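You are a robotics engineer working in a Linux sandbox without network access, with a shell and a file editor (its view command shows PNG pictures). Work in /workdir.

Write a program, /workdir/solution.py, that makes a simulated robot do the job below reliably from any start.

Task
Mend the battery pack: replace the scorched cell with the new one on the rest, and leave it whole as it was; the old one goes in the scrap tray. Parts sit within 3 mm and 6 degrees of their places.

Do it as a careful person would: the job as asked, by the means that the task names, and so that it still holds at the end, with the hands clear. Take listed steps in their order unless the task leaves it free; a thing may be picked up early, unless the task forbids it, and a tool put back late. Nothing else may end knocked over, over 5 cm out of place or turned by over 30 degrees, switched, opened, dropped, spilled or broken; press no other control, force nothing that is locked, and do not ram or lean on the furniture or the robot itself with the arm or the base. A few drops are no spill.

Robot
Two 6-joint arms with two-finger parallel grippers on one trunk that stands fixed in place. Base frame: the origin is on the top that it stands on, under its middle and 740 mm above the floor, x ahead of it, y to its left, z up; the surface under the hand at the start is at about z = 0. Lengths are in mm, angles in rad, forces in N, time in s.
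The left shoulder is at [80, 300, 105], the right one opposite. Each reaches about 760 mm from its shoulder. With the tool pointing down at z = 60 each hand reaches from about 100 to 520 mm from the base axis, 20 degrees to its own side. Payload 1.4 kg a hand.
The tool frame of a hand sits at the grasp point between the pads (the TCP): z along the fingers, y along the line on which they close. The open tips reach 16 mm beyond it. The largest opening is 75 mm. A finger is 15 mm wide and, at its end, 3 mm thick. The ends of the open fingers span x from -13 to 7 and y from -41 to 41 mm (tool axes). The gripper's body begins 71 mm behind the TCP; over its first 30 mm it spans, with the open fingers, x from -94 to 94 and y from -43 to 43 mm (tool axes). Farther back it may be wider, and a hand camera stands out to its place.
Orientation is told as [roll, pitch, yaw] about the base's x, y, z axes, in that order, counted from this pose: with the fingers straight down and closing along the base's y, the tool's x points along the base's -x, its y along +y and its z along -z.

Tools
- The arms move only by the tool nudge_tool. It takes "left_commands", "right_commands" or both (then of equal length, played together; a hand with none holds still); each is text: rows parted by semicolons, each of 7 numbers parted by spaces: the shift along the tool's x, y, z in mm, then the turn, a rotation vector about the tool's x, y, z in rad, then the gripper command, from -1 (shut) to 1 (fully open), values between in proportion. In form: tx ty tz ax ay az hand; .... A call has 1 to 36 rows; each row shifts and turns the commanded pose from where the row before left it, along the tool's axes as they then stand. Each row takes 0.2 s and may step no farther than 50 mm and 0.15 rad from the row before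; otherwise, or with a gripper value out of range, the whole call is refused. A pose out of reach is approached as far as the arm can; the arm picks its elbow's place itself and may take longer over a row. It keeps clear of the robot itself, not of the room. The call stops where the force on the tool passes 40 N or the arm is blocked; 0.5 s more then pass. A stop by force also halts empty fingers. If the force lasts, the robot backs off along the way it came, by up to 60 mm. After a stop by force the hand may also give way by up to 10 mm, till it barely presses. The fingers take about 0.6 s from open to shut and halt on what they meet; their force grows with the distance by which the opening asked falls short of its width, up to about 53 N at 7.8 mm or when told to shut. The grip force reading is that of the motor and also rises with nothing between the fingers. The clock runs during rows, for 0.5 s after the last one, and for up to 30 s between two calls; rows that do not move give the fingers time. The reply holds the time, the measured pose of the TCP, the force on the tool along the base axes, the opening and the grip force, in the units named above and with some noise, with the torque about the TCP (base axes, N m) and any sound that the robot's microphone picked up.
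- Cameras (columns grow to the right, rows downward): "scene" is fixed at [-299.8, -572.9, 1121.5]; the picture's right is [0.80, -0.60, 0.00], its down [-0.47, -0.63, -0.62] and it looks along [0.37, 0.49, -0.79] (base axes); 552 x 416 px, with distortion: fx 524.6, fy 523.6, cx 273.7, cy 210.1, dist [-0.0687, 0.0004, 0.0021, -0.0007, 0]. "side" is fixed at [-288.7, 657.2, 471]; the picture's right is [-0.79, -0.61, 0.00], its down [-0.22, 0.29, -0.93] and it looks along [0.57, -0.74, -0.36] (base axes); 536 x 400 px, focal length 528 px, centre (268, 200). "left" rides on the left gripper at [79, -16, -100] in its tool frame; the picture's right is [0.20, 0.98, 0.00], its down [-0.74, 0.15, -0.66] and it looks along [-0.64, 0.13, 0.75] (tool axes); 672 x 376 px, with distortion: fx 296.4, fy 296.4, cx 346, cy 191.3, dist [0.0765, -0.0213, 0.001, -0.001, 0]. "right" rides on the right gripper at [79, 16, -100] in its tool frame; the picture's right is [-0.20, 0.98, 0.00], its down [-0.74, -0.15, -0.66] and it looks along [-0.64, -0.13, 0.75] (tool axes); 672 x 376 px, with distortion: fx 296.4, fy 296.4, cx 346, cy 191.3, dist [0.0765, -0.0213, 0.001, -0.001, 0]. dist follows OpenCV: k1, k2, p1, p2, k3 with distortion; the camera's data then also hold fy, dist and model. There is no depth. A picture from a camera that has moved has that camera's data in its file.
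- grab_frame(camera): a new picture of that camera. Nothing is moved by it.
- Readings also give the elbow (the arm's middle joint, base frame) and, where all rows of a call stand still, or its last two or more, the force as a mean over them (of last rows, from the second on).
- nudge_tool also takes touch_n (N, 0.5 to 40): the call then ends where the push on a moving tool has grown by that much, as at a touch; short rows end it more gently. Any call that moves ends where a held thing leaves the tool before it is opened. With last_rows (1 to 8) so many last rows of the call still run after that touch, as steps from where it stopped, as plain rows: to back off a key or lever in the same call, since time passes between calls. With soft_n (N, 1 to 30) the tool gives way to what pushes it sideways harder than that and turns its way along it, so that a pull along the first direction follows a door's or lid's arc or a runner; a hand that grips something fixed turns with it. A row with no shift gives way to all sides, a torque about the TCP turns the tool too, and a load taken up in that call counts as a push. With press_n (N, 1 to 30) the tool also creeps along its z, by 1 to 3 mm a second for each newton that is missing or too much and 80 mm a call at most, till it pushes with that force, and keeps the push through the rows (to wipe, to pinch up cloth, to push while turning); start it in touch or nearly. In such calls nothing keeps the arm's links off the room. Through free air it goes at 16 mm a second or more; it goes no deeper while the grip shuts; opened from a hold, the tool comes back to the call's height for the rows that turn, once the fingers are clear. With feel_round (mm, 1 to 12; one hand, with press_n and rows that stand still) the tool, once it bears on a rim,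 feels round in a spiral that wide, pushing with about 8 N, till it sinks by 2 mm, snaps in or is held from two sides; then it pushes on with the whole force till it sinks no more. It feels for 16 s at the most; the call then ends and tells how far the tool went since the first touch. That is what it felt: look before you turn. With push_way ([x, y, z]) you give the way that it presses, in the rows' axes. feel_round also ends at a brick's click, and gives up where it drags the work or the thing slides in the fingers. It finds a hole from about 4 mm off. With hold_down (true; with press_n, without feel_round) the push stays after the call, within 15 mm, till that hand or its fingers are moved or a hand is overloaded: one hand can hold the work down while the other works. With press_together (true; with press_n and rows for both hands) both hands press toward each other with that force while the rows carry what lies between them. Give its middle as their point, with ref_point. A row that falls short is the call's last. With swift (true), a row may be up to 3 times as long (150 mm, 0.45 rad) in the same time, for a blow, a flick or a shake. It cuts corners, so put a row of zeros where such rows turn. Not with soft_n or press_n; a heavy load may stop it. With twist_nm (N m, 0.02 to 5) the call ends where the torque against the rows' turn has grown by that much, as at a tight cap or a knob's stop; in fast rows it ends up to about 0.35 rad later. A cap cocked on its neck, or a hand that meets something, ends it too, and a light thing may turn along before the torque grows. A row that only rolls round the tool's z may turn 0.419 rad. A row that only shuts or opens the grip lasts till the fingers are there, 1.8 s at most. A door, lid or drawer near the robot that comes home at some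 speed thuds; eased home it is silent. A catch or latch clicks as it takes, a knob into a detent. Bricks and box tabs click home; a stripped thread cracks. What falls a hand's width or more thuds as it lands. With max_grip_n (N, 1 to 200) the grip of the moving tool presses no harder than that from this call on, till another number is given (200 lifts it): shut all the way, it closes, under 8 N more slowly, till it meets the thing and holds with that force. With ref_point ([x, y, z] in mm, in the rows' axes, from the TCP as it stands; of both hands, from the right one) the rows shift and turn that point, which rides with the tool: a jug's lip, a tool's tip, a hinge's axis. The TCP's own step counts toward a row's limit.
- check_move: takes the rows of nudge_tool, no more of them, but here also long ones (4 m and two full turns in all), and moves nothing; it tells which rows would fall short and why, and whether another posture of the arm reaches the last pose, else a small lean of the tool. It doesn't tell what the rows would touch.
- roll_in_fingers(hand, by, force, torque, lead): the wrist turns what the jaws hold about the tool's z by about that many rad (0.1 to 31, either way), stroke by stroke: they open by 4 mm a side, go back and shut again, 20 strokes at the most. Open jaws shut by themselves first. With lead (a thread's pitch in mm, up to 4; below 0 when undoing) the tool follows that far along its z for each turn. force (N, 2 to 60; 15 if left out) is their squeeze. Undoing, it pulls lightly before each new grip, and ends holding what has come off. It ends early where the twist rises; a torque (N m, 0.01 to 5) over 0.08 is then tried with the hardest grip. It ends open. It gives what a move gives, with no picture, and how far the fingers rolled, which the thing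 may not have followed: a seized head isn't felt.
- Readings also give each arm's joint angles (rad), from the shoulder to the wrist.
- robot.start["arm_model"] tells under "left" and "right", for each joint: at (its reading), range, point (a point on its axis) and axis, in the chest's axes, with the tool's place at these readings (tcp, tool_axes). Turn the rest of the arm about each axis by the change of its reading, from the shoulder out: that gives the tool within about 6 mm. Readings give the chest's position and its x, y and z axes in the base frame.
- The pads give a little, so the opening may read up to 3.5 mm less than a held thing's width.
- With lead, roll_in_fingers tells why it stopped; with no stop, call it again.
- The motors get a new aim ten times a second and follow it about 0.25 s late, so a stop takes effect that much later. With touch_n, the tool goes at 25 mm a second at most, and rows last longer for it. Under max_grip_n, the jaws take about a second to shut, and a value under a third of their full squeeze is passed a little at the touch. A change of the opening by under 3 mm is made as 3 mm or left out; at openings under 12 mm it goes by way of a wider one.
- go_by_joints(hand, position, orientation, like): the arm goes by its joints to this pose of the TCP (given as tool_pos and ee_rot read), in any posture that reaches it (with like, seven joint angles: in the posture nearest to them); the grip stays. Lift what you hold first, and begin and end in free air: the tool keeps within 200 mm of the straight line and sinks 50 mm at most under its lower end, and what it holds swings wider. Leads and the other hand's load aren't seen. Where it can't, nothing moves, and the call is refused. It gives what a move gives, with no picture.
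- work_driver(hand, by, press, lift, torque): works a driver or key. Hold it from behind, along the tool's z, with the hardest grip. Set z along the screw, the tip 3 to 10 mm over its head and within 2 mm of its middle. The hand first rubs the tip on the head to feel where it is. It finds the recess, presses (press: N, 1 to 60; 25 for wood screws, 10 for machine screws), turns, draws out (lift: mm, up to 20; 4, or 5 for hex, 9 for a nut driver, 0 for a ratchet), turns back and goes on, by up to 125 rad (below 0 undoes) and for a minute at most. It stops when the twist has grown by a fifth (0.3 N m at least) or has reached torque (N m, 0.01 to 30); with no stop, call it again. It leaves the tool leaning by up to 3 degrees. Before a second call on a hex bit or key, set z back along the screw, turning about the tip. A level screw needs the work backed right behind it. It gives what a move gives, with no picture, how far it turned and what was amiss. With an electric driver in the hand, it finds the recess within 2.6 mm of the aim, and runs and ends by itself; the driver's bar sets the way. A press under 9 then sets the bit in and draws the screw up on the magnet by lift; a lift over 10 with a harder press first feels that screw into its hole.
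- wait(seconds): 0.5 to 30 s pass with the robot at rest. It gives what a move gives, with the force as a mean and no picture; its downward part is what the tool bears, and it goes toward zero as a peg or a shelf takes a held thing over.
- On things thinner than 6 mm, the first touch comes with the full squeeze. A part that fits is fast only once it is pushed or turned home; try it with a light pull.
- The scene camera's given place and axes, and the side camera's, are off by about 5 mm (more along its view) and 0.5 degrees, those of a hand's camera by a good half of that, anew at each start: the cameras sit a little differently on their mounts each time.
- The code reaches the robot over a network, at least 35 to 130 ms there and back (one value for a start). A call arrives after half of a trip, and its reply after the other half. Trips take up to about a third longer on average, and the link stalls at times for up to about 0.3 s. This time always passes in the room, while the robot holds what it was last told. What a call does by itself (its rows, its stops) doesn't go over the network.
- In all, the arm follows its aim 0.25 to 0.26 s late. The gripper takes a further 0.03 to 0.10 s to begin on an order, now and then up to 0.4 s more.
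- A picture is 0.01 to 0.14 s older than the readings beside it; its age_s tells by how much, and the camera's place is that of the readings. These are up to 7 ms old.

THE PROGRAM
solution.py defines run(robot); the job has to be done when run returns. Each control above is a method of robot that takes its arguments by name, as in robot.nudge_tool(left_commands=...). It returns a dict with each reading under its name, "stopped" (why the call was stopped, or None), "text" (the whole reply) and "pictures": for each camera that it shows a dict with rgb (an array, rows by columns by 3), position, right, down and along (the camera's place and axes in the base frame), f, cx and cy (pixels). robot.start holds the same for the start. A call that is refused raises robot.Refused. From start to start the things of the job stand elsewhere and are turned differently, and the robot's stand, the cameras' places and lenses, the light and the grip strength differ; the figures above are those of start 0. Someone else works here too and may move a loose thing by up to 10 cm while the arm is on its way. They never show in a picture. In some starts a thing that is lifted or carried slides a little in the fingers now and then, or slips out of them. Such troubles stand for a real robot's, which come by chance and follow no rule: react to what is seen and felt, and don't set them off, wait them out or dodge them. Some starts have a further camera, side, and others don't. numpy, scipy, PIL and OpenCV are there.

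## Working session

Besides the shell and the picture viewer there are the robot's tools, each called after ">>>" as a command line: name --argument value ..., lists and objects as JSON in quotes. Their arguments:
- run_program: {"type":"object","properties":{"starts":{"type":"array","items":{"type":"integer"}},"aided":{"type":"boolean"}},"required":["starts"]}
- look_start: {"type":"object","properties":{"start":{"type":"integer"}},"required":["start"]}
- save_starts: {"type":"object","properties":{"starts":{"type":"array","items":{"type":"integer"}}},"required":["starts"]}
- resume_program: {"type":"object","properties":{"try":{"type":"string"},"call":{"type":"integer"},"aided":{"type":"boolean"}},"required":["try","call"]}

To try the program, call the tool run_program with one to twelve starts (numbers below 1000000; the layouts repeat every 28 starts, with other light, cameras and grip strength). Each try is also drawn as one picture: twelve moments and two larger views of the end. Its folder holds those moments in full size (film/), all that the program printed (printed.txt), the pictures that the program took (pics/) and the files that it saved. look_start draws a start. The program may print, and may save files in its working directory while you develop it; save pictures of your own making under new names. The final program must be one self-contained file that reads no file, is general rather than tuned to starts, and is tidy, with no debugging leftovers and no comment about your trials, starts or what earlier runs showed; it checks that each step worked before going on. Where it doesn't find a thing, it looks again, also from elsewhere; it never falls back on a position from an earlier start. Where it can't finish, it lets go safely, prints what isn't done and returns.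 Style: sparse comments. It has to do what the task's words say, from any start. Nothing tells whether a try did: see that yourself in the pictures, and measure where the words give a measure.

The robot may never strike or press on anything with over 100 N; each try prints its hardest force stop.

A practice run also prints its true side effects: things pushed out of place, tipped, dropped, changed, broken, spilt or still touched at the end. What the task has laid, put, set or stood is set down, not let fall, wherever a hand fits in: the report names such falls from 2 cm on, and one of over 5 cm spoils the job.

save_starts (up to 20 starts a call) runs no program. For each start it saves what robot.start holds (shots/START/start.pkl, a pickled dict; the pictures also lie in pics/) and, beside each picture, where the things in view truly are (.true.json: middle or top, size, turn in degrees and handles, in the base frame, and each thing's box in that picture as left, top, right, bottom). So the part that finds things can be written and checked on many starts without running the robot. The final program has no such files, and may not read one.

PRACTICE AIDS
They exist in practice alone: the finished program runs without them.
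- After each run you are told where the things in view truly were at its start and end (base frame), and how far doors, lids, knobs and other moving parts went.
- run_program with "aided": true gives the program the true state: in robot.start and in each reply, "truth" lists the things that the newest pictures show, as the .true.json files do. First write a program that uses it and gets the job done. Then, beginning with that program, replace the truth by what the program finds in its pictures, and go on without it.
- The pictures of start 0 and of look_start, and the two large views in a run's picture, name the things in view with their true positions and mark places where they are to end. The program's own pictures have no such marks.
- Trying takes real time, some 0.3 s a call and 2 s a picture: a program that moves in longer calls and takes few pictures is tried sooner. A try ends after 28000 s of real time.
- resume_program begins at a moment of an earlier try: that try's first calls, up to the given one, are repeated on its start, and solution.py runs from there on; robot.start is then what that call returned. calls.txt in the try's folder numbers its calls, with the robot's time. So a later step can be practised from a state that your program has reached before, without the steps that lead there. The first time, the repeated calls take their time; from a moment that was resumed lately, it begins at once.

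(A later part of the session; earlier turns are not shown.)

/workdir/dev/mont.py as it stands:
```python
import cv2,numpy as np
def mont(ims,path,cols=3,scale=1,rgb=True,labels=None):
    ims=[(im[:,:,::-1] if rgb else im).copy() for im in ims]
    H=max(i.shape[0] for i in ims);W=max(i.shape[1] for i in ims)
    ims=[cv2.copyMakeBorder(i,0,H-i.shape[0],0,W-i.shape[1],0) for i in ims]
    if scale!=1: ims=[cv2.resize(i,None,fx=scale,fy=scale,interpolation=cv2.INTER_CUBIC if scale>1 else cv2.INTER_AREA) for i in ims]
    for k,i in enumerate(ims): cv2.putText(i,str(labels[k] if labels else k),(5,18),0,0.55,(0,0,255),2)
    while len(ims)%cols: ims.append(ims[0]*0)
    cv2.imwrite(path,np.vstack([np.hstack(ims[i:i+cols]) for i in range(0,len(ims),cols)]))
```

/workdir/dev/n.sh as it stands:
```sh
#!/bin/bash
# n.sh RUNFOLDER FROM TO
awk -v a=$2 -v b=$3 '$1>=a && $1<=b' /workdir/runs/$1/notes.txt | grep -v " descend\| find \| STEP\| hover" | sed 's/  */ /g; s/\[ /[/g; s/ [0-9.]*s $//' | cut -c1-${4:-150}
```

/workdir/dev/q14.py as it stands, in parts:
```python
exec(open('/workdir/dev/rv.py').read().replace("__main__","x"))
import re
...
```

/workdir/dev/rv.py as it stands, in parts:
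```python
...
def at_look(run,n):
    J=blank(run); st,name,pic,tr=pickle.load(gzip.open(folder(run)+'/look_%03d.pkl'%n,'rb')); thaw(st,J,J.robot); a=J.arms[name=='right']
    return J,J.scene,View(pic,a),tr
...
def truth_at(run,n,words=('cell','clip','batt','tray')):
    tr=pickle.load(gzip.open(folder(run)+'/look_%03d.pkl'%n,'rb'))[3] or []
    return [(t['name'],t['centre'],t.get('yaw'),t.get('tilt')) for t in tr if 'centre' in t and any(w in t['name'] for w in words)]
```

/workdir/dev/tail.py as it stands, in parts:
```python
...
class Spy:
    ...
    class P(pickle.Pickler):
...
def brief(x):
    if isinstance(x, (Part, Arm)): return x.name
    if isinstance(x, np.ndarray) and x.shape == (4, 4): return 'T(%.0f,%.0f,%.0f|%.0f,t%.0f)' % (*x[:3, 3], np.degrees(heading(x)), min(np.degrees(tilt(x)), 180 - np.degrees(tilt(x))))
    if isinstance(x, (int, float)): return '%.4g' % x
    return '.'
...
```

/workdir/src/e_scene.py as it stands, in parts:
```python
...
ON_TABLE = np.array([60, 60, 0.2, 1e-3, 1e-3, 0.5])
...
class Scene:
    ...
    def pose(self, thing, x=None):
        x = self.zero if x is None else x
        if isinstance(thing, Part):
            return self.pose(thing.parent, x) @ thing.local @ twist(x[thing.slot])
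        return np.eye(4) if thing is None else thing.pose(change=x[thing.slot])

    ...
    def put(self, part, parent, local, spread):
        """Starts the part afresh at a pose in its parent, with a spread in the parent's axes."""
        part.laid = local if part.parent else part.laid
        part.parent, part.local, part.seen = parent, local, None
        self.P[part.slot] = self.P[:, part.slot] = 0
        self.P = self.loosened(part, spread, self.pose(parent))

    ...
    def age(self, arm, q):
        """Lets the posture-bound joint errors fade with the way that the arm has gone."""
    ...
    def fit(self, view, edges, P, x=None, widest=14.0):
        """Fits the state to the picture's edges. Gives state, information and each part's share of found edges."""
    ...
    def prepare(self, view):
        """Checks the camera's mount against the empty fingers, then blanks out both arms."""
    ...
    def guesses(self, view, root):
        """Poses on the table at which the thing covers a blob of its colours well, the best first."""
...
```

```bash
cd /workdir; dev/n.sh 063_start5054 225 330 170 | head -120
```

```text
225 472.5 look r lid OK [-0.4 0.1 -1.1] [-0.2 0.2 0.1] lid 0.82; pack+conn 0.78 0.2s lid(9,4,1|0)
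225 472.5 misfit [1. 1. 3. 1. -0.6 3.3]
225 472.5 release right pack T(0,0,16|0,t0) .
227 475.8 grip r 47 47.0
228 477.7 pick clip pack .
228 477.7 close_on right clip T(2,-0,9|-0,t0) 62.9
230 480.5 look r clip OK [0. 0.4 0.2] [0.1 -0. -0.1] clip 0.98 0.2s cli(11,4,-0|0)
232 483.0 look r clip OK [0.4 -0.2 -0.1] [-0. -0.1 -0. ] clip 0.97 0.2s cli(11,4,-0|0)
232 483.0 settle True [-0.1 0.7 -0.5] [0. -0. -0.2]
233 485.1 settle True [0.2 0.7 -0.3] [-0.1 -0. -0.2]
234 486.7 grip r 0 40.0
237 491.1 look r pack OK [0. -0.6 0.4] [-0.1 -0. -0.3] clip 1.00; lid 1.00; scra 0.92 0.2s lid(9,3,-1|1) cli(9,4,-0|1)
239 492.9 look r pack OK [0.7 0.1 0.3] [0. -0.1 0. ] clip 1.00; lid 1.00; scra 0.93 0.2s lid(9,3,-1|1) cli(10,4,-0|1)
239 492.9 settle True [0.1 0.2 -0.6] [0. -0.2 -0.2]
239 492.9 lower right clip T(-104,0,15|0,t0) 22 7
241 495.8 settle True [-0.4 -0.2 -0.4] [0. -0.1 -0.1]
243 499.3 misfit [-0.1 0.7 4. -0.1 0.7 4. ]
244 499.3 look r pack OK [0.2 0.2 0.2] [0. -0. 0.] clip 0.89; lid 1.00; scra 0.87 0.2s lid(10,3,-1|1) cli(10,3,-1|1)
244 499.3 settle True [-0.3 -0.5 0.7] [0.3 -0.1 0.2]
244 499.3 press_in right clip T(-104,0,15|0,t0) 35
246 502.1 push r -12 [273.1 -186.9 23.2] F [0. 1. 12.] other z 442.2 [1. -0. 0.]
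247 503.3 push r -21 [273.3 -187.2 22.4] F [0. -1. 21.] other z 442.2 [1. 1. 2.]
248 504.5 push r -28 [270.6 -188.5 18.9] F [1. 0. 26.] other z 442.2 [1. 0. 1.]
249 505.6 push r -35 [270.7 -188.8 18.8] F [0. 1. 32.] other z 442.2 [0. 1. 1.]
250 507.0 push r -3 [273.4 -187.2 23. ] F [-1. -0. 9.] other z 442.2 [1. 1. 1.]
252 508.7 look r pack OK [0.7 0.3 -0.2] [0.1 0. -0.2] clip 0.94; lid 0.86; scra 0.89 0.3s lid(8,4,1|-0) cli(10,3,-0|-0)
252 508.7 settle True [1.7 -0.1 -0.4] [-0.1 -0. -0.3]
252 508.7 lower right clip T(-104,0,15|0,t0) 22 7
254 511.6 settle True [0.2 -0. 0.7] [-0.2 0.2 0.2]
256 515.1 misfit [0.2 -7. 15.7 0.2 -7. 15.7]
258 516.7 look r pack MISS [-0.1 -0. -0.1] [-0. 0. -0.] clip 0.98; scra 0.92 0.4s lid(2,1,-3|-0) cli(9,2,-2|0)
260 518.8 look r pack MISS [0.1 0.2 -0.1] [0. -0. 0.] clip 1.00; scra 0.95 0.3s lid(2,1,-3|-0) cli(9,3,-2|0)
260 518.8 SETBACK the pack is not where it was
260 518.8 recover
260 518.8 withdraw
263 528.9 look l pack MISS [0.2 0.1 -0.2] [0. -0. 0.] 0.8s lid(2,1,-3|-0)
265 533.9 look l pack MISS [0.1 -1.3 0.4] [-0.1 0. 0.2] scra 0.93; scor 0.65 1.1s lid(2,1,-3|-0)
268 546.1 look l pack MISS [0.1 0.9 -0.4] [0.1 -0.1 -0.1] 1.5s lid(2,1,-3|-0)
268 546.1 survey .
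272 565.7 look l pack OK [0.3 -7.4 -0.7] [0.1 -0.1 0.1] conn+lid 0.66; scra 0.98; scor 0.78 0.4s lid(8,4,-3|-0)
274 570.0 look l pack MISS [0.8 -1.6 -0.7] [-0.1 -0.1 0.2] scra 1.00; scor 0.87 1.3s lid(8,4,-3|-0)
276 578.0 look l pack MISS [-0.9 1.4 0.9] [0.1 0.1 -0.1] 0.8s lid(8,4,-3|-0)
278 582.3 look l pack OK [2.8 -0.6 -1. ] [-0. -0.2 -0.1] lid 1.00; clip 0.97 0.2s lid(8,5,-3|0)
281 595.8 look r pack OK [0.1 -4.3 0.9] [-0.4 -0. 0.3] clip 0.78; conn+lid 0.58 0.2s lid(8,5,-3|0) cli(7,6,-2|1)
283 599.9 look r pack MISS [-1.1 0.4 -0.4] [0.1 0.1 -0.2] clip 0.83; clip 0.95 0.3s lid(8,5,-3|0) cli(9,6,-1|0)
285 607.0 look r pack OK [-1. 2.5 -0.5] [0.2 0.1 0.1] clip 0.70; lid 0.70; scra 0.93; scor 0.77 0.3s lid(8,4,-3|0) cli(10,4,-1|-1)
287 610.7 look r pack MISS [0.8 0.1 0. ] [0. -0.1 -0. ] clip 0.79; scra 0.88 0.3s lid(8,4,-3|0) cli(10,3,-2|-1)
288 616.1 SETBACK the pack is not to be seen
288 616.1 recover
288 616.1 withdraw
290 620.4 look l pack MISS [-0. 0. 0.] [0. 0. 0.] 1.0s lid(8,4,-3|0)
292 625.5 look l pack MISS [-0.7 -1. 0.8] [-0.1 0.2 0.1] scra 0.97; scor 0.72 0.9s lid(8,4,-3|0)
295 637.3 look l pack MISS [0.6 0.8 -0.5] [0.1 -0.1 -0. ] 1.4s lid(8,4,-3|0)
295 637.3 survey .
299 656.7 look l pack OK [-0.7 -0.2 0.1] [0.1 -0. -0.2] conn+lid 0.67; scra 0.98; scor 0.80 0.3s lid(9,4,-3|0)
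301 661.0 look l pack MISS [0.8 -0.9 -0.7] [-0. -0.1 0.1] scra 1.00; scor 0.87 1.3s lid(9,4,-3|0)
303 669.0 look l pack MISS [-0.5 0.2 0.4] [-0. 0.1 -0. ] 0.7s lid(9,4,-3|0)
305 673.2 look l pack OK [2.5 0.5 -1.1] [0. -0.2 -0.1] lid 0.56; clip 0.97 0.2s lid(8,5,-3|0)
308 686.1 look r pack OK [0.7 -1.5 0.5] [-0.1 -0.1 0.2] clip 0.80; conn+lid 0.60 0.2s lid(9,5,-3|0) cli(7,6,-1|1)
310 690.2 look r pack OK [-1. -0.5 -0.3] [0. 0.1 -0.1] clip 0.70; lid 0.62; clip 0.92 0.3s lid(9,6,-3|0) cli(10,6,-1|1)
312 697.1 look r pack OK [-1.2 2.9 -0.5] [0.2 0.1 0.1] clip 0.71; lid 0.66; scra 0.95; scor 0.61 0.2s lid(8,5,-3|0) cli(9,3,-1|-1)
314 700.9 look r pack MISS [0.9 -0. 0.1] [0. -0.1 -0. ] clip 0.70; scra 0.96 0.5s lid(8,5,-3|0) cli(9,2,-2|-1)
315 706.5 SETBACK the pack is not to be seen
315 706.5 recover
315 706.5 withdraw
317 710.9 look l pack MISS [-0. 0. 0.] [0. 0. 0.] 0.8s lid(8,5,-3|0)
319 715.7 look l pack MISS [-0.8 -1.2 0.8] [-0.1 0.2 0.1] scra 0.98; scor 0.69 1.2s lid(8,5,-3|0)
322 728.0 look l pack MISS [0.6 0.9 -0.5] [0.1 -0.1 -0.1] 1.5s lid(8,5,-3|0)
322 728.0 survey .
326 747.5 look l pack OK [-1.3 0.8 0.2] [0.1 0. -0.2] conn+lid 0.67; scra 0.98; scor 0.81 0.3s lid(9,4,-3|-0)
328 751.7 look l pack MISS [0.4 -0.9 -0.4] [-0. -0.1 0.1] scra 1.00; scor 0.87 1.2s lid(9,4,-3|-0)
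330 759.6 look l pack MISS [-0.1 0.1 0.1] [-0. 0. -0.] 1.1s lid(9,4,-3|-0)
```

```bash
cd /workdir; dev/s.sh 063; cat dev/n.sh; cat dev/s.sh; cat dev/rv.py | head -60
```

```text
== 063_start4009 474
 96 232.5 the clip sits too tight [take off a clip]
 193 437.4 the right hand was held up [take out the scorched cell]
 193 437.4 the scorched cell sits too tight [take out the scorched cell]
 262 561.4 the new cell is not home [put in the new cell]
 275 585.5 the new cell is not home [press the new cell home]
 286 601.2 the new cell is not home [press the new cell home]
 300 623.0 the new cell is not home [press the new cell home]
 311 647.1 the left hand was held up [press the new cell home]
16 23 -21 -28 
== 063_start4025 313
19 23 -28 -28 
== 063_start5009 288
19 19 -21 -28 
== 063_start5012 303
16 19 -21 -21 
== 063_start5013 342
 210 436.0 the lid did not go on [put on the lid]
 257 516.4 the clip has to be reached another way [put on a clip]
 272 542.0 the right arm came too near the rest of the robot [put on a clip]
19 19 -21 -28 
== 063_start5015 498
 64 172.6 the clip sits too tight [take off a clip]
 244 565.8 the right hand lost its load [put in the new cell]
 309 683.0 no grasp takes the new cell to its place [put in the new cell]
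 433 879.4 a clip did not snap home [put on a clip]
19 31 -28 -21 
== 063_start5018 289
19 23 -28 -21 
== 063_start5022 319
 145 342.2 the left hand lost its load [lay the scorched cell in the tray]
23 16 -28 -21 
== 063_start5025 447
 247 492.5 the clip is not where it was [put on a clip]
 274 579.9 the clip has to be reached another way [put on a clip]
 277 592.8 the clip is not where it was [put on a clip]
 281 601.0 the clip is not where it was [put on a clip]
 285 609.0 the clip is not where it was [put on a clip]
 289 617.1 the clip is not where it was [put on a clip]
 302 671.3 a pose is out of reach [put on a clip]
 315 735.9 the clip has to be reached another way [put on a clip]
19 23 -21 -28 
== 063_start5032 311
 157 343.3 the left arm came too near the rest of the robot [take out the scorched cell]
 210 453.3 the lid has moved [put on the lid]
19 23 -28 -21 
== 063_start5052 306
19 19 -21 -28 
== 063_start5054 427
 260 518.8 the pack is not where it was [put on a clip]
 288 616.1 the pack is not to be seen [put on a clip]
 315 706.5 the pack is not to be seen [put on a clip]
 342 797.3 the pack is not to be seen [put on a clip]
 369 887.9 the pack is not to be seen [put on a clip]
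 396 978.2 the pack is not to be seen [put on a clip]
 423 1067.6 the pack is not to be seen [put on a clip]
 450 1156.2 the pack is not to be seen [put on a clip]
23 16 
#!/bin/bash
# n.sh RUNFOLDER FROM TO
awk -v a=$2 -v b=$3 '$1>=a && $1<=b' /workdir/runs/$1/notes.txt | grep -v " descend\| find \| STEP\| hover" | sed 's/  */ /g; s/\[ /[/g; s/ [0-9.]*s $//' | cut -c1-${4:-150}
#!/bin/bash
# s.sh RUN : setbacks per start
for d in /workdir/runs/$1_start*; do echo "== $(basename $d) $(grep -c . $d/notes.txt)"; grep "STEP\|SETBACK" $d/notes.txt | awk '/STEP/{s=$0; next} {sub(/.*STEP /,"",s); print "   " $0 "  [" s "]"}' | sed 's/  */ /g; s/SETBACK //' | head -${2:-8}; grep -h " pop\| snap" $d/notes.txt | awk '{print $1}' | while read n; do grep "^ *$n .* push" $d/notes.txt | awk '{printf "%s ", $5}'; done; echo; done
# helpers to look into a run
import sys,glob,pickle,os,time
sys.path.insert(0,'/workdir/dev')
for f in sorted(glob.glob('/workdir/src/[a-g]_*.py')): exec(compile(open(f).read(),f,'exec'))
exec(open('/workdir/dev/tail.py').read())
from mont import mont
np.set_printoptions(precision=2,suppress=True,linewidth=200)
def folder(run): return sorted(glob.glob('/workdir/runs/%s*'%run),key=len)[0]
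def calls(run): return {n:(k,kw,out) for n,k,kw,out in pickle.load(open(folder(run)+'/calls.pkl','rb'))}
class Fake:
    class Refused(Exception): pass
    def __init__(s,st): s.start=st
def blank(run): R=Fake(pickle.load(open(folder(run)+'/start.pkl','rb'))); return Job(R)
def at_look(run,n):
    J=blank(run); st,name,pic,tr=pickle.load(gzip.open(folder(run)+'/look_%03d.pkl'%n,'rb')); thaw(st,J,J.robot); a=J.arms[name=='right']
    return J,J.scene,View(pic,a),tr
def at_step(run,n):
    J=blank(run); thaw(pickle.load(gzip.open(folder(run)+'/step_%03d.pkl'%n,'rb')),J,J.robot); return J
def ovs(run,ns,cols=2,sc=1): mont([cv2.imread(folder(run)+'/ov_%03d.jpg'%n)[...,::-1] for n in ns],'/workdir/v/a.png',cols,sc)
if __name__=='__main__' and len(sys.argv)>2: ns=eval(sys.argv[2]); ovs(sys.argv[1],ns,2 if len(ns)<=6 else 3,1 if len(ns)<=6 else .7)
def extra(o): return [l[:330] for l in o['text'].split('\n') if not l.startswith(('left_','right_','chest','t:'))]
def replay(run):
    """aim (as the rows add up from the last known pose) and reading per call"""
    C=calls(run); J=blank(run)
    for n,(k,kw,o) in C.items():
        if k=='nudge_tool' or k=='go_by_joints': yield n,k,kw,o,J.arms[('right_commands' in kw) or kw.get('hand')=='right']
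def truth_at(run,n,words=('cell','clip','batt','tray')):
    tr=pickle.load(gzip.open(folder(run)+'/look_%03d.pkl'%n,'rb'))[3] or []
    return [(t['name'],t['centre'],t.get('yaw'),t.get('tilt')) for t in tr if 'centre' in t and any(w in t['name'] for w in words)]
```

```bash
cd /workdir; dev/n.sh 063_start4009 240 335 170 | head -90
```

```text
240 522.1 grip l 0 16.6
243 528.5 look l pack OK [1.8 -0.2 -0.4] [0.1 -0.2 -0.1] pack+conn+cell 0.70; scra 0.97; scor 0.87; clip 0.90 0.5s new(-17,0,-1|0) cel(-16,2,0|0)
245 530.9 look l pack OK [0.6 0.6 -0.3] [0.1 -0. 0. ] new 0.68; pack+conn+cell 0.71; scra 1.00; scor 0.83; clip 0.88 0.4s new(-17,-1,-1|-0) cel(-16,2,0|0)
245 530.9 settle True [0.7 -1. -2.4] [0.3 0.4 -0.1]
245 530.9 lower left new cell T(-34,0,12|180,t0) 12 7
249 536.0 settle True [0. 0.1 0. ] [0.1 0.5 0. ]
250 537.8 press_in left new cell T(-34,0,12|180,t0) 30
252 540.8 push l -10 [310.2 145.5 30.3] F [-0. 0. 13.] other z 430.8 [-0. -0. 2.]
253 542.0 push l -18 [309.3 145.6 29.3] F [-0. -0. 20.] other z 430.8 [0. -0. 2.]
254 543.2 push l -24 [306.7 146.8 26.7] F [-0. -1. 23.] other z 430.8 [0. 0. 2.]
255 544.5 push l -30 [305.5 147.2 23.9] F [-0. -0. 26.] other z 430.8 [-0. 1. 1.]
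256 545.9 push l -3 [309.9 144.9 29.7] F [-2. 1. 8.] other z 430.6 [-0. 1. 1.]
256 545.9 release left pack T(-34,0,12|180,t0) .
258 548.9 grip l 31 30.6
259 550.9 check_new_cell
262 561.4 look r pack OK [-0.8 1.4 -1. ] [0.2 0.1 0.1] pack+conn+cell+cell+cell+new 0.81; scra 0.70 0.2s cel(-15,1,0|0)
262 561.4 misfit [-1.7 0.2 11.4 -2.7 -0.2 -0.3]
262 561.4 SETBACK the new cell is not home
262 561.4 recover
262 561.4 withdraw
263 567.4 hold_down left new cell T(-15,-2,28|-90,t19) 0
265 571.1 look l pack OK [1.5 -0.1 -0.3] [-0.1 -0.1 -0.1] pack+conn+cell+cell+cell+new 0.62 0.3s cel(-16,2,0|-0)
267 574.0 look l pack OK [0.6 0.4 -0.2] [0.1 0. 0.2] pack+conn+cell+cell+cell+new 0.73 0.3s cel(-16,3,0|0)
269 576.5 settle True [0.3 -0.9 0.2] [-0. 0.2 0.1]
271 580.2 push l -35 [306.4 157.5 37.3] F [-1. -0. 31.] other z 430.6 [-1. 2. 3.]
271 580.2 withdraw
273 583.4 check_new_cell
275 585.5 look l pack OK [1. -1.2 0.4] [-0.1 -0.2 0. ] pack+conn+cell+cell+cell+new 0.84; scra 0.95 0.3s cel(-15,2,0|0)
275 585.5 misfit [-1.5 0.2 11.2 -2.7 0.1 -1.1]
275 585.5 SETBACK the new cell is not home
275 585.5 recover
275 585.5 withdraw
275 585.5 hold_down left new cell T(-19,-2,29|-71,t0) 0
277 588.6 look l pack OK [1.5 0.4 -0.9] [0. 0.1 -0.2] pack+conn+cell+cell+cell+new 0.65 0.3s cel(-16,4,0|-0)
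279 591.3 look l pack OK [-0.7 0.4 0.7] [-0.1 0.4 0.1] pack+conn+cell+cell+cell+new 0.70 0.3s cel(-17,5,0|-0)
280 592.8 settle True [0. 0.1 -1.9] [-0.7 0. 0.2]
282 596.3 push l -35 [306.7 163.1 40.7] F [0. -1. 30.] other z 430.1 [-0. 0. 2.]
282 596.3 withdraw
284 599.3 check_new_cell
286 601.2 look l pack OK [0.2 -0.9 0.9] [-0.1 -0.2 -0. ] pack+conn+cell+cell+cell+new 0.86; lid 1.00 0.3s cel(-16,4,1|-0)
286 601.2 misfit [-1.3 0.1 10.4 -2.2 -0.2 -0.4]
286 601.2 SETBACK the new cell is not home
286 601.2 recover
286 601.2 withdraw
286 601.2 hold_down left new cell T(-16,0,28|-111,t19) 0
288 606.2 look l pack OK [-1.8 0.7 -0.3] [0.1 -0. 0.3] pack+conn+cell+cell+cell+new 0.79; scra 0.64; clip 0.95 0.4s cel(-16,2,0|0)
290 609.2 look l pack OK [-0.4 -0.2 0.1] [-0. 0. -0.] pack+conn+cell+cell+cell+new 0.77; scra 0.95 0.2s cel(-16,1,1|0)
294 613.9 settle True [0.5 -0.3 -0.8] [0.3 -0.1 -0.4]
296 617.5 push l -35 [308.4 157.4 38.1] F [0. 0. 30.] other z 429.6 [-0. 0. 3.]
296 617.5 withdraw
298 620.7 check_new_cell
300 623.0 look l pack OK [0.8 -0.5 -0.3] [0. -0.1 -0.1] pack+conn+cell+cell+cell+new 0.86; scra 1.00; scor 0.96; clip 0.93 0.3s cel(-16,2,0|0)
300 623.0 misfit [-0.2 0.2 10.9 -1.4 0.2 -1.5]
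300 623.0 SETBACK the new cell is not home
300 623.0 recover
300 623.0 withdraw
300 623.0 hold_down left new cell T(-16,4,28|111,t19) 0
302 632.0 look l pack OK [1.7 3.9 0.3] [0.3 -0.2 -0.1] pack+conn+cell+cell+new 0.57; lid 0.88; clip 0.70 0.4s cel(-18,3,1|-0)
304 635.0 look l pack MISS [0.4 0.1 0.2] [0. -0.1 0. ] lid 1.00 1.4s cel(-18,3,1|-0)
306 638.8 look l pack OK [-1.1 -0.9 -0.4] [-0.1 0.1 0. ] pack+conn+cell+cell+cell+new 0.57; lid 0.91 0.3s cel(-17,3,1|-0)
308 641.1 look l pack MISS [0.9 0.4 0.3] [0.1 -0.2 -0. ] lid 1.00 1.0s cel(-17,3,1|-0)
309 643.3 settle True [-0.2 0.3 -1. ] [0.3 -0.1 0.3]
311 647.1 ! nudge_tool stopped in row 6 (left hand): the force on the tool passed its limit at 60 N (the readings are from after the stop); the commanded pose is now the 
311 647.1 SETBACK the left hand was held up
311 647.1 recover
311 647.1 withdraw
314 650.5 hold_down left new cell T(3,-4,27|-71,t29) 0
317 662.1 look l pack OK [-1.3 -3.1 0.7] [-0.4 0.2 0.2] pack+conn+cell+cell+cell+new 0.83 0.3s cel(-15,2,1|0)
319 665.1 look l pack OK [-0.4 0.6 -0. ] [0.1 0.1 0. ] pack+conn+cell+cell+cell+new 0.83 0.2s cel(-15,2,1|0)
320 666.5 settle True [0.2 0.5 -0.4] [-0.3 0.3 -0.1]
322 670.1 push l -35 [299.9 139. 27.6] F [1. -2. 28.] other z 429.4 [-0. -0. 0.]
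322 670.1 withdraw
324 674.3 check_new_cell
326 676.5 look l pack OK [0.5 -1.3 0.5] [-0.2 -0. 0.2] pack+conn+cell+cell+cell+new 0.82; scra 1.00 0.3s cel(-15,2,1|0)
326 676.5 misfit [0.1 0. -1. 0.1 0. -1.2]
326 676.5 pick lid pack .
326 676.5 close_on left lid T(0,0,15|180,t8) 56
328 681.4 look l lid OK [-0.7 0.4 0.1] [0.1 0.2 -0. ] lid 1.00 0.2s lid(-18,2,0|0)
330 684.0 look l lid OK [0.2 -0.5 0.1] [-0.1 -0. -0.1] lid 0.99 0.2s lid(-18,2,0|0)
331 685.4 settle True [0.7 0.2 0.3] [0.3 -0.1 -0.1]
333 688.3 settle True [1. -0.2 0.7] [0. 0.1 -0.2]
334 690.1 grip l 0 33.1
```

```bash
cd /workdir; dev/n.sh 063_start5025 240 330 170 | head -100
```

```text
240 476.6 pick clip pack .
241 481.6 close_on left clip T(-2,0,9|180,t0) 62.9
243 487.9 look l clip OK [-0. -0. -0.1] [0. 0. -0.] clip 0.88 0.2s cli(2,1,-0|-0)
245 490.3 look l clip MISS [-0.1 0. -0. ] [0. 0. -0.] 0.6s cli(24,59,4|-11)
247 492.5 look l clip MISS [-0.1 0. -0. ] [0. 0. -0.] 0.5s cli(24,59,4|-11)
247 492.5 SETBACK the clip is not where it was
247 492.5 recover
247 492.5 withdraw
249 494.7 look l clip MISS [-0.1 0. -0. ] [0. 0. -0.] 0.3s cli(24,59,4|-11)
251 502.3 look l clip MISS [0. -0.2 -0. ] [-0. 0. 0.] lid 0.78 0.8s cli(24,59,4|-11)
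253 507.1 look l clip MISS [-0.7 -1. 0.1] [-0.1 0.2 0.1] conn+lid 0.77; scra 0.78 0.7s cli(24,59,4|-11)
253 507.1 survey .
256 519.8 look l pack OK [-0.9 -0.7 -0.5] [0. -0.1 -0.2] conn+lid+clip 0.82; scra 0.95 0.2s lid(1,0,1|-0)
258 523.9 look l pack OK [1.1 -1. -0.1] [-0. -0.2 -0. ] conn+lid+clip 0.90; scra 0.93 0.3s lid(1,-0,1|-0)
260 530.9 look l pack OK [0.5 1.2 -0.4] [0.1 -0. 0.1] lid 0.96 0.3s lid(1,-0,1|-0)
262 534.7 look l pack OK [0.4 0.3 -0.4] [0. -0. -0.] conn+lid 0.88; scra 1.00; scor 0.66 0.3s lid(2,-0,1|-0)
265 548.4 look r pack OK [-1.3 -0.4 -1.6] [-0.1 0.2 0.2] conn+lid+clip 0.75; scra 0.97 0.3s lid(2,-0,1|-0)
267 552.6 look r pack OK [-0.2 -2.4 -0. ] [-0.2 0. 0.1] conn+lid+clip 0.85; scra 0.88; scor 0.79 0.3s lid(2,-0,1|-0)
269 559.6 look r pack MISS [0.4 1.5 0.4] [0.2 -0.1 -0. ] 0.2s lid(2,-0,1|-0)
271 563.2 look r pack OK [-1.5 -3. -0.5] [-0.2 0.2 -0.2] lid+clip 0.99 0.2s lid(2,-0,1|-0)
272 569.1 stand_up clip
272 569.1 pick clip . .
272 569.1 close_on left clip T(-14,-0,4|-180,t50) 62.9
274 579.9 look l clip OK [-4. -2.3 3.7] [0. 89.9 0.1] clip 0.66 0.5s cli(3,1,4|1)
274 579.9 SETBACK the clip has to be reached another way
274 579.9 recover
274 579.9 withdraw
274 579.9 stand_up clip
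274 579.9 pick clip . .
274 579.9 close_on left clip T(3,0,-14|180,t32) 62.9
277 592.8 look l clip MISS [0.2 -0. 0.2] [-0. 0. 0.] lid 0.87 0.5s cli(3,1,4|1)
277 592.8 SETBACK the clip is not where it was
277 592.8 recover
277 592.8 withdraw
279 596.2 look l clip OK [0.1 0.7 0.1] [-0.1 -0. 0.9] lid+clip 0.79; scra 1.00; clip 0.63 0.3s cli(3,1,4|0)
279 596.2 stand_up clip
279 596.2 pick clip . .
279 596.2 close_on left clip T(3,0,-14|180,t32) 62.9
281 601.0 look l clip MISS [-0.9 0.8 -0.2] [-0.1 -0.1 -0. ] lid 1.00 0.5s cli(2,1,4|0)
281 601.0 SETBACK the clip is not where it was
281 601.0 recover
281 601.0 withdraw
283 604.3 look l clip OK [1.4 -1.1 0. ] [0.2 0.2 0.1] lid+clip 0.81; scra 1.00; scor 0.57; clip 0.65 0.3s cli(2,1,4|0)
283 604.3 stand_up clip
283 604.3 pick clip . .
283 604.3 close_on left clip T(2,0,-14|180,t24) 62.9
285 609.0 look l clip MISS [-1.4 1.2 -0.7] [-0.3 -0.3 0.1] lid 1.00; scra 1.00 0.6s cli(2,1,4|0)
285 609.0 SETBACK the clip is not where it was
285 609.0 recover
285 609.0 withdraw
287 612.0 look l clip OK [0.8 -1.7 -0.2] [0.3 0.1 0.1] lid+clip 0.87; scra 1.00; scor 0.57; clip 0.57 0.3s cli(2,1,4|-0)
287 612.0 stand_up clip
287 612.0 pick clip . .
287 612.0 close_on left clip T(3,0,-14|180,t32) 62.9
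289 617.1 look l clip MISS [-0.7 0.2 -0.3] [-0. -0.1 -0. ] lid 1.00 0.5s cli(2,1,4|-0)
289 617.1 SETBACK the clip is not where it was
289 617.1 recover
289 617.1 withdraw
291 620.3 look l clip OK [0.6 -0.6 -0.1] [0.1 0.1 0.1] lid+clip 0.84; scra 1.00; clip 0.64 0.3s cli(2,1,4|-0)
291 620.3 stand_up clip
291 620.3 pick clip . .
291 620.3 close_on left clip T(-5,0,-12|-180,t24) 62.9
293 625.5 look l clip OK [-2.5 -0.8 0.6] [-0.1 0.2 1.2] lid 0.75; scra 0.59; clip 0.75 0.3s cli(3,4,4|-1)
295 628.1 look l clip OK [-0.2 -0.8 0.6] [0.1 0.1 -0.5] lid 0.93; clip 0.67 0.3s cli(3,5,4|-1)
296 629.5 settle True [0.1 -0.4 0.1] [0.1 -0.2 0.1]
298 632.2 settle True [-0. -0.2 0.1] [0. -0.3 0.2]
299 633.8 grip l 0 40.3
300 635.7 park clip . .
300 635.7 lay_down left . T(255,-190,13|-103,t0)
302 671.3 look l clip OK [0.1 -0.3 -3.8] [-0.5 23. 0.5] clip 0.72 0.3s cli(1,2,8|-38)
302 671.3 SETBACK a pose is out of reach
302 671.3 recover
302 671.3 withdraw
302 671.3 stand_up clip
302 671.3 park clip . .
302 671.3 lay_down left . T(255,210,13|-125,t0)
304 708.5 look l clip OK [-3. 1. -3.9] [-0.4 1.7 1.7] clip 0.66; conn+lid 0.72 0.3s cli(4,4,12|-1)
308 713.8 settle False [-1.9 1.9 1.4] [1. 0. -0.2]
309 715.7 release left . T(253,212,13|-125,t0) .
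310 718.1 grip l 54 54.0
312 720.1 look l clip OK [-0.3 0. -0.2] [-0.1 -0. -3.5] conn+lid 0.60; scra 0.90; clip 0.60 0.3s cli(1,0,4|0)
312 720.1 pick clip . .
313 731.1 close_on right clip T(7,0,-12|-0,t40) 62.9
315 735.9 look r clip OK [-0.2 1. 2.8] [1. -90.2 1.1] lid 0.98; clip 1.00 0.4s cli(1,-0,0|-55)
315 735.9 SETBACK the clip has to be reached another way
315 735.9 recover
315 735.9 withdraw
315 735.9 stand_up clip
315 735.9 pick clip . .
316 744.9 close_on left clip T(-14,0,4|180,t50) 62.9
318 751.9 look l clip OK [-0.1 0.3 -0.1] [0.9 0.1 0.1] lid 1.00; clip 0.62 0.2s cli(1,-0,0|3)
320 754.6 look l clip OK [0.1 -0.4 0.6] [1. -0.1 -0. ] lid 0.93; clip 0.67 0.3s cli(1,0,0|29)
321 756.0 settle True [-0.7 -0.2 -2.1] [1. -0. -0.3]
322 757.9 settle True [0.6 0.4 -0.9] [0.2 -0.3 -0.1]
323 759.5 grip l 0 40.3
324 761.4 lay_down left . T(256,227,14|-60,t9)
326 768.7 look l clip OK [-0.9 0.7 0.2] [-0.3 -0.1 0.2] clip 0.67; lid+clip 0.70; scra 0.94; scor 0.59 0.2s cli(3,-0,1|-1)
327 771.0 settle True [1. 0.9 -1.8] [0. 0.4 -0.2]
328 772.8 release left . T(257,228,13|-60,t0) .
329 775.1 grip l 54 54.3
```

```bash
cd /workdir; python3 dev/rv.py 063_start5025 "[247,274,277,279,293,302]"; python3 - <<'E'
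exec(open('/workdir/dev/rv.py').read().replace("__main__","x"))
for n in (243,245,274,293,302,304,312,315,318,326):
    print(n,[t for t in truth_at('063_start5025',n,('clip',))])
E
```

```text
243 [('lid clip', [331.0, 328.0, 13.0], -90.0, 0), ('lid clip', [255.0, -45.0, 15.0], -112.0, 0)]
245 [('lid clip', [309.0, 270.0, 9.0], 101.0, 90), ('lid clip', [255.0, -45.0, 15.0], -112.0, 0)]
274 [('lid clip', [309.0, 270.0, 9.0], 101.0, 90), ('lid clip', [255.0, -45.0, 15.0], -112.0, 0)]
293 [('lid clip', [309.0, 270.0, 9.0], 101.0, 90), ('lid clip', [255.0, -45.0, 15.0], -112.0, 0)]
302 [('lid clip', [256.0, -193.0, 58.0], -65.0, 90), ('lid clip', [255.0, -45.0, 15.0], -112.0, 0)]
304 [('lid clip', [252.0, 208.0, 50.0], -127.0, 67), ('lid clip', [255.0, -45.0, 15.0], -112.0, 0)]
312 [('lid clip', [252.0, 212.0, 9.0], 58.0, 90), ('lid clip', [255.0, -45.0, 15.0], -112.0, 0)]
315 [('lid clip', [252.0, 212.0, 9.0], 58.0, 90), ('lid clip', [255.0, -45.0, 15.0], -112.0, 0)]
318 [('lid clip', [252.0, 212.0, 9.0], 58.0, 90), ('lid clip', [255.0, -45.0, 15.0], -112.0, 0)]
326 [('lid clip', [255.0, 230.0, 59.0], 121.0, 9), ('lid clip', [255.0, -45.0, 15.0], -112.0, 0)]
```

View /workdir/v/a.png

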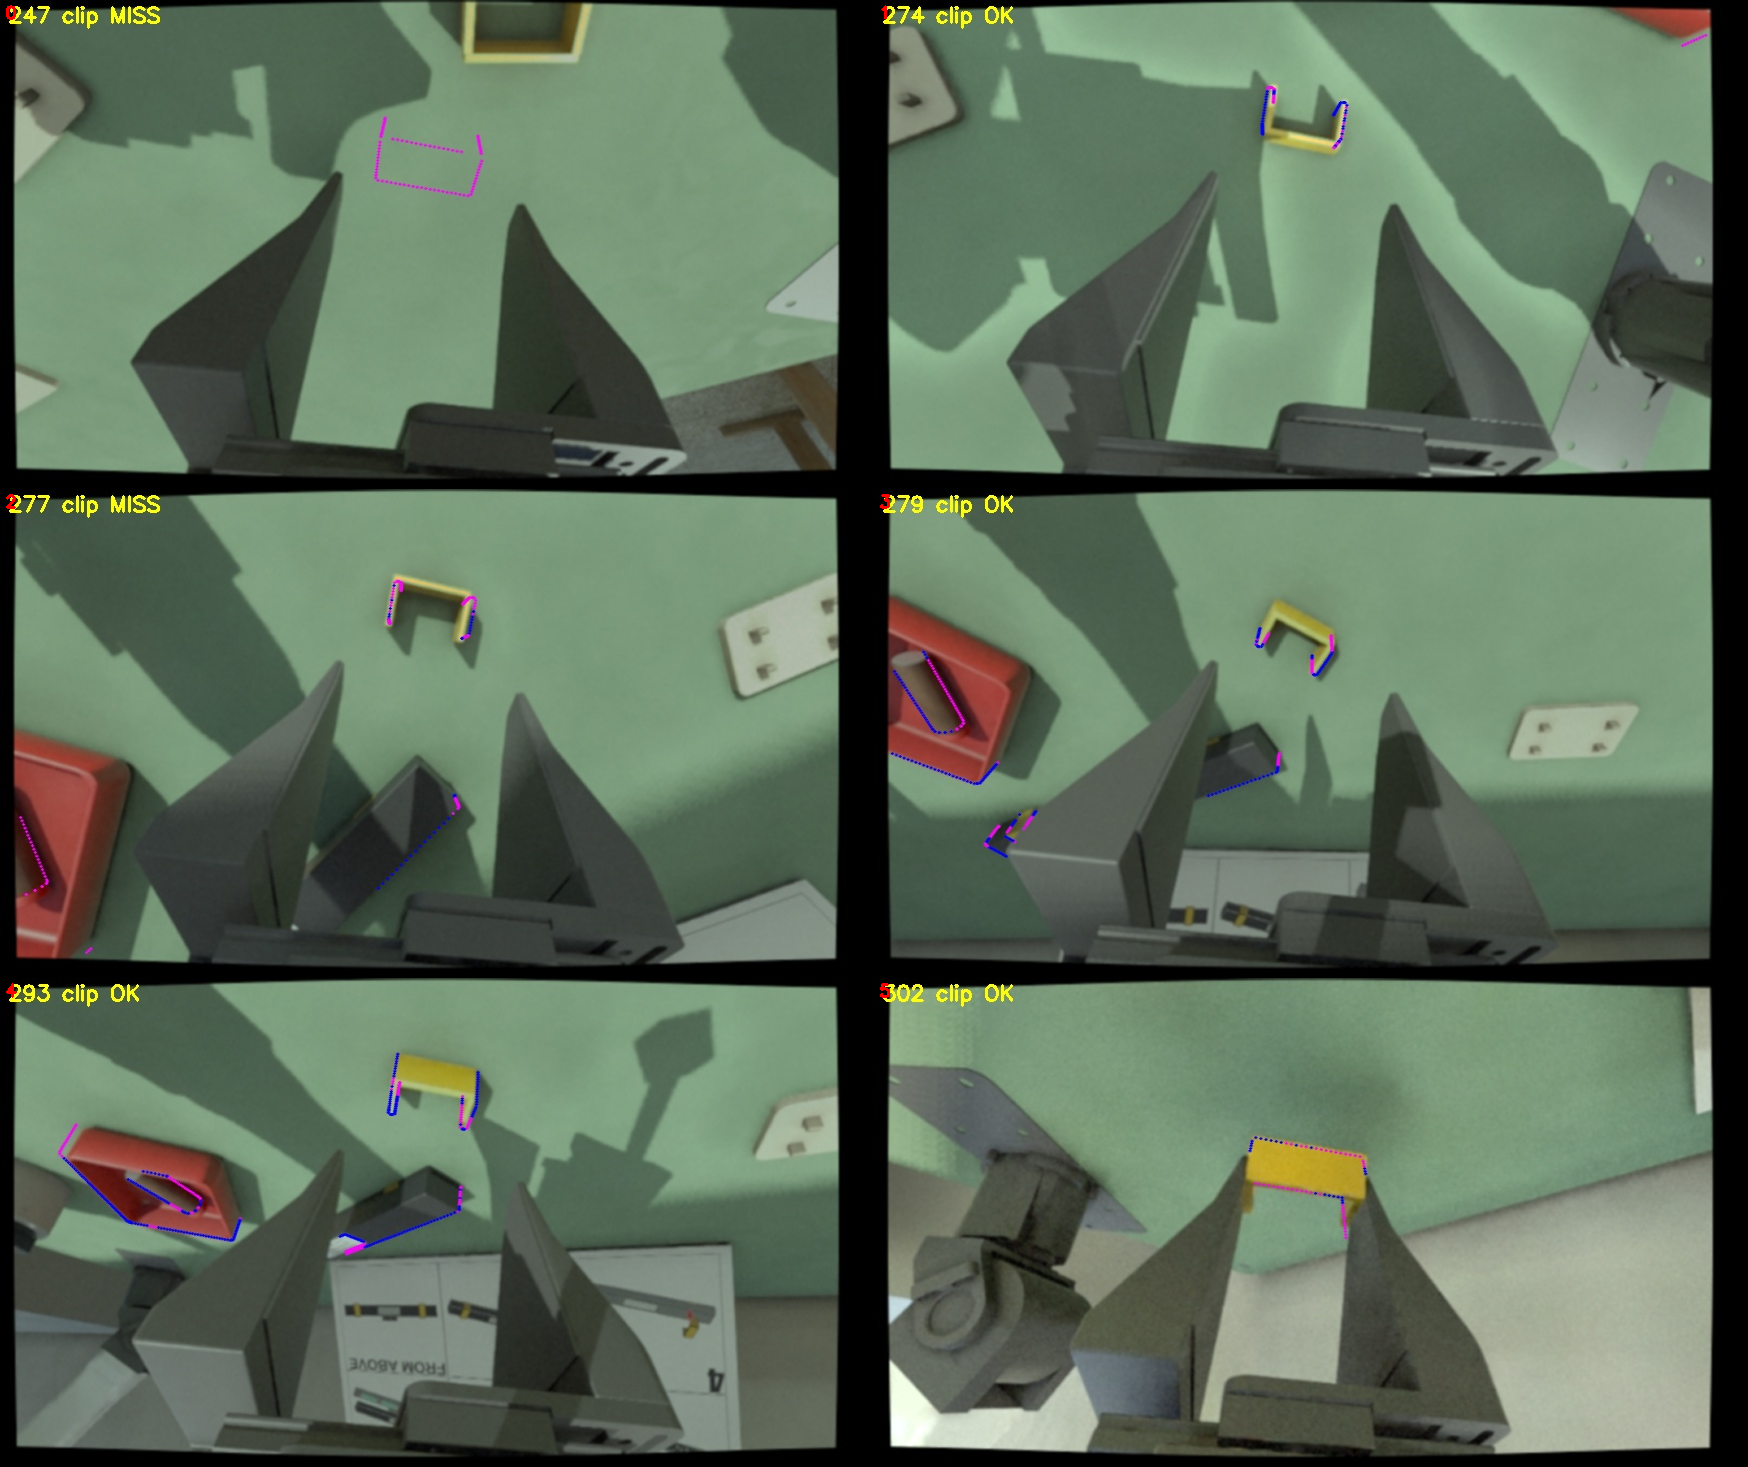

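```bash
cd /workdir; cat > /tmp/t1.py <<'E'
exec(open('/workdir/dev/rv.py').read().replace("__main__","x"))
run='063_start5025'
for n in (274,277,279,281,293,312,315):
    J,S,v,tr=at_look(run,n)
    S.age(v.arm,v.q); S.prepare(v)
    c=[c for c in S.clips if c.parent is None][0]
    before,sure=c.local,S.P.copy()
    print(n,'before',brief(before),before[2,:3].round(1))
    edges=lambda x:S.edges(v,[c],x)
    for T in [before]+S.guesses(v,c):
        S.P=sure.copy(); S.put(c,None,T,ON_TABLE)
        x,H,q=S.fit(v,edges,S.P,widest=9)
        print('   ',brief(S.pose(c,x)),S.pose(c,x)[2,:3].round(1),'q %.2f'%q.get(None,0),'edges',len(edges(x)[0]))
        c.local=before
E
python3 /tmp/t1.py
```

```text
274 before T(310,267,9|47,t90) [-1. -0.  0.]
    T(311,271,9|152,t90) [-1.  0.  0.] q 0.55 edges 98
    T(311,271,9|154,t90) [-1.  0.  0.] q 0.55 edges 98
    T(311,271,9|154,t90) [-1.  0.  0.] q 0.54 edges 98
    T(312,271,13|-78,t0) [-0.  0. -1.] q 0.66 edges 92
277 before T(312,271,13|-78,t0) [-0.  0. -1.]
    T(310,274,13|-74,t0) [-0.  0. -1.] q 0.27 edges 90
    T(312,271,9|134,t90) [-1.  0.  0.] q 0.32 edges 72
    T(312,271,9|131,t90) [-1.  0.  0.] q 0.32 edges 72
279 before T(312,271,13|-78,t0) [-0.  0. -1.]
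    T(312,271,13|-80,t0) [-0.  0. -1.] q 0.62 edges 71
    T(314,267,9|73,t90) [-1. -0.  0.] q 0.69 edges 83
    T(314,267,9|73,t90) [-1. -0.  0.] q 0.69 edges 83
    T(311,271,13|-80,t0) [-0.  0. -1.] q 0.61 edges 71
    T(312,271,13|-80,t0) [ 0.  0. -1.] q 0.63 edges 71
281 before T(312,271,13|-79,t0) [-0.  0. -1.]
    T(311,273,13|-75,t0) [-0.  0. -1.] q 0.30 edges 92
    T(312,271,9|156,t90) [-1.  0.  0.] q 0.35 edges 74
    T(313,271,9|156,t90) [-1.  0.  0.] q 0.25 edges 75
293 before T(311,271,13|-79,t0) [-0.  0. -1.]
    T(313,273,13|-81,t0) [-0.  0. -1.] q 0.79 edges 109
    T(312,271,9|-38,t90) [-1. -0. -0.] q 0.66 edges 97
    T(313,273,13|-80,t0) [ 0.  0. -1.] q 0.76 edges 109
    T(312,271,9|-54,t90) [-1. -0. -0.] q 0.66 edges 97
    T(313,273,13|-80,t0) [ 0.  0. -1.] q 0.77 edges 109
312 before T(253,212,13|-125,t0) [ 0. -0. -1.]
    T(252,212,13|-121,t0) [-0. -0. -1.] q 0.64 edges 91
    T(253,211,9|42,t90) [-1. -0.  0.] q 0.64 edges 98
    T(253,211,9|92,t90) [-1.  0.  0.] q 0.56 edges 98
    T(252,212,13|-121,t0) [-0. -0. -1.] q 0.63 edges 91
    T(252,213,13|-121,t0) [-0. -0. -1.] q 0.63 edges 91
315 before T(253,212,13|-122,t0) [-0. -0. -1.]
    T(251,211,13|-121,t0) [-0. -0. -1.] q 0.61 edges 94
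    T(254,214,9|-70,t90) [-1. -0. -0.] q 0.98 edges 72
    T(254,214,9|-61,t90) [-1. -0. -0.] q 1.00 edges 72
    T(251,211,13|59,t0) [0. 0. 1.] q 0.57 edges 105
    T(250,211,13|59,t0) [0. 0. 1.] q 0.56 edges 105
```

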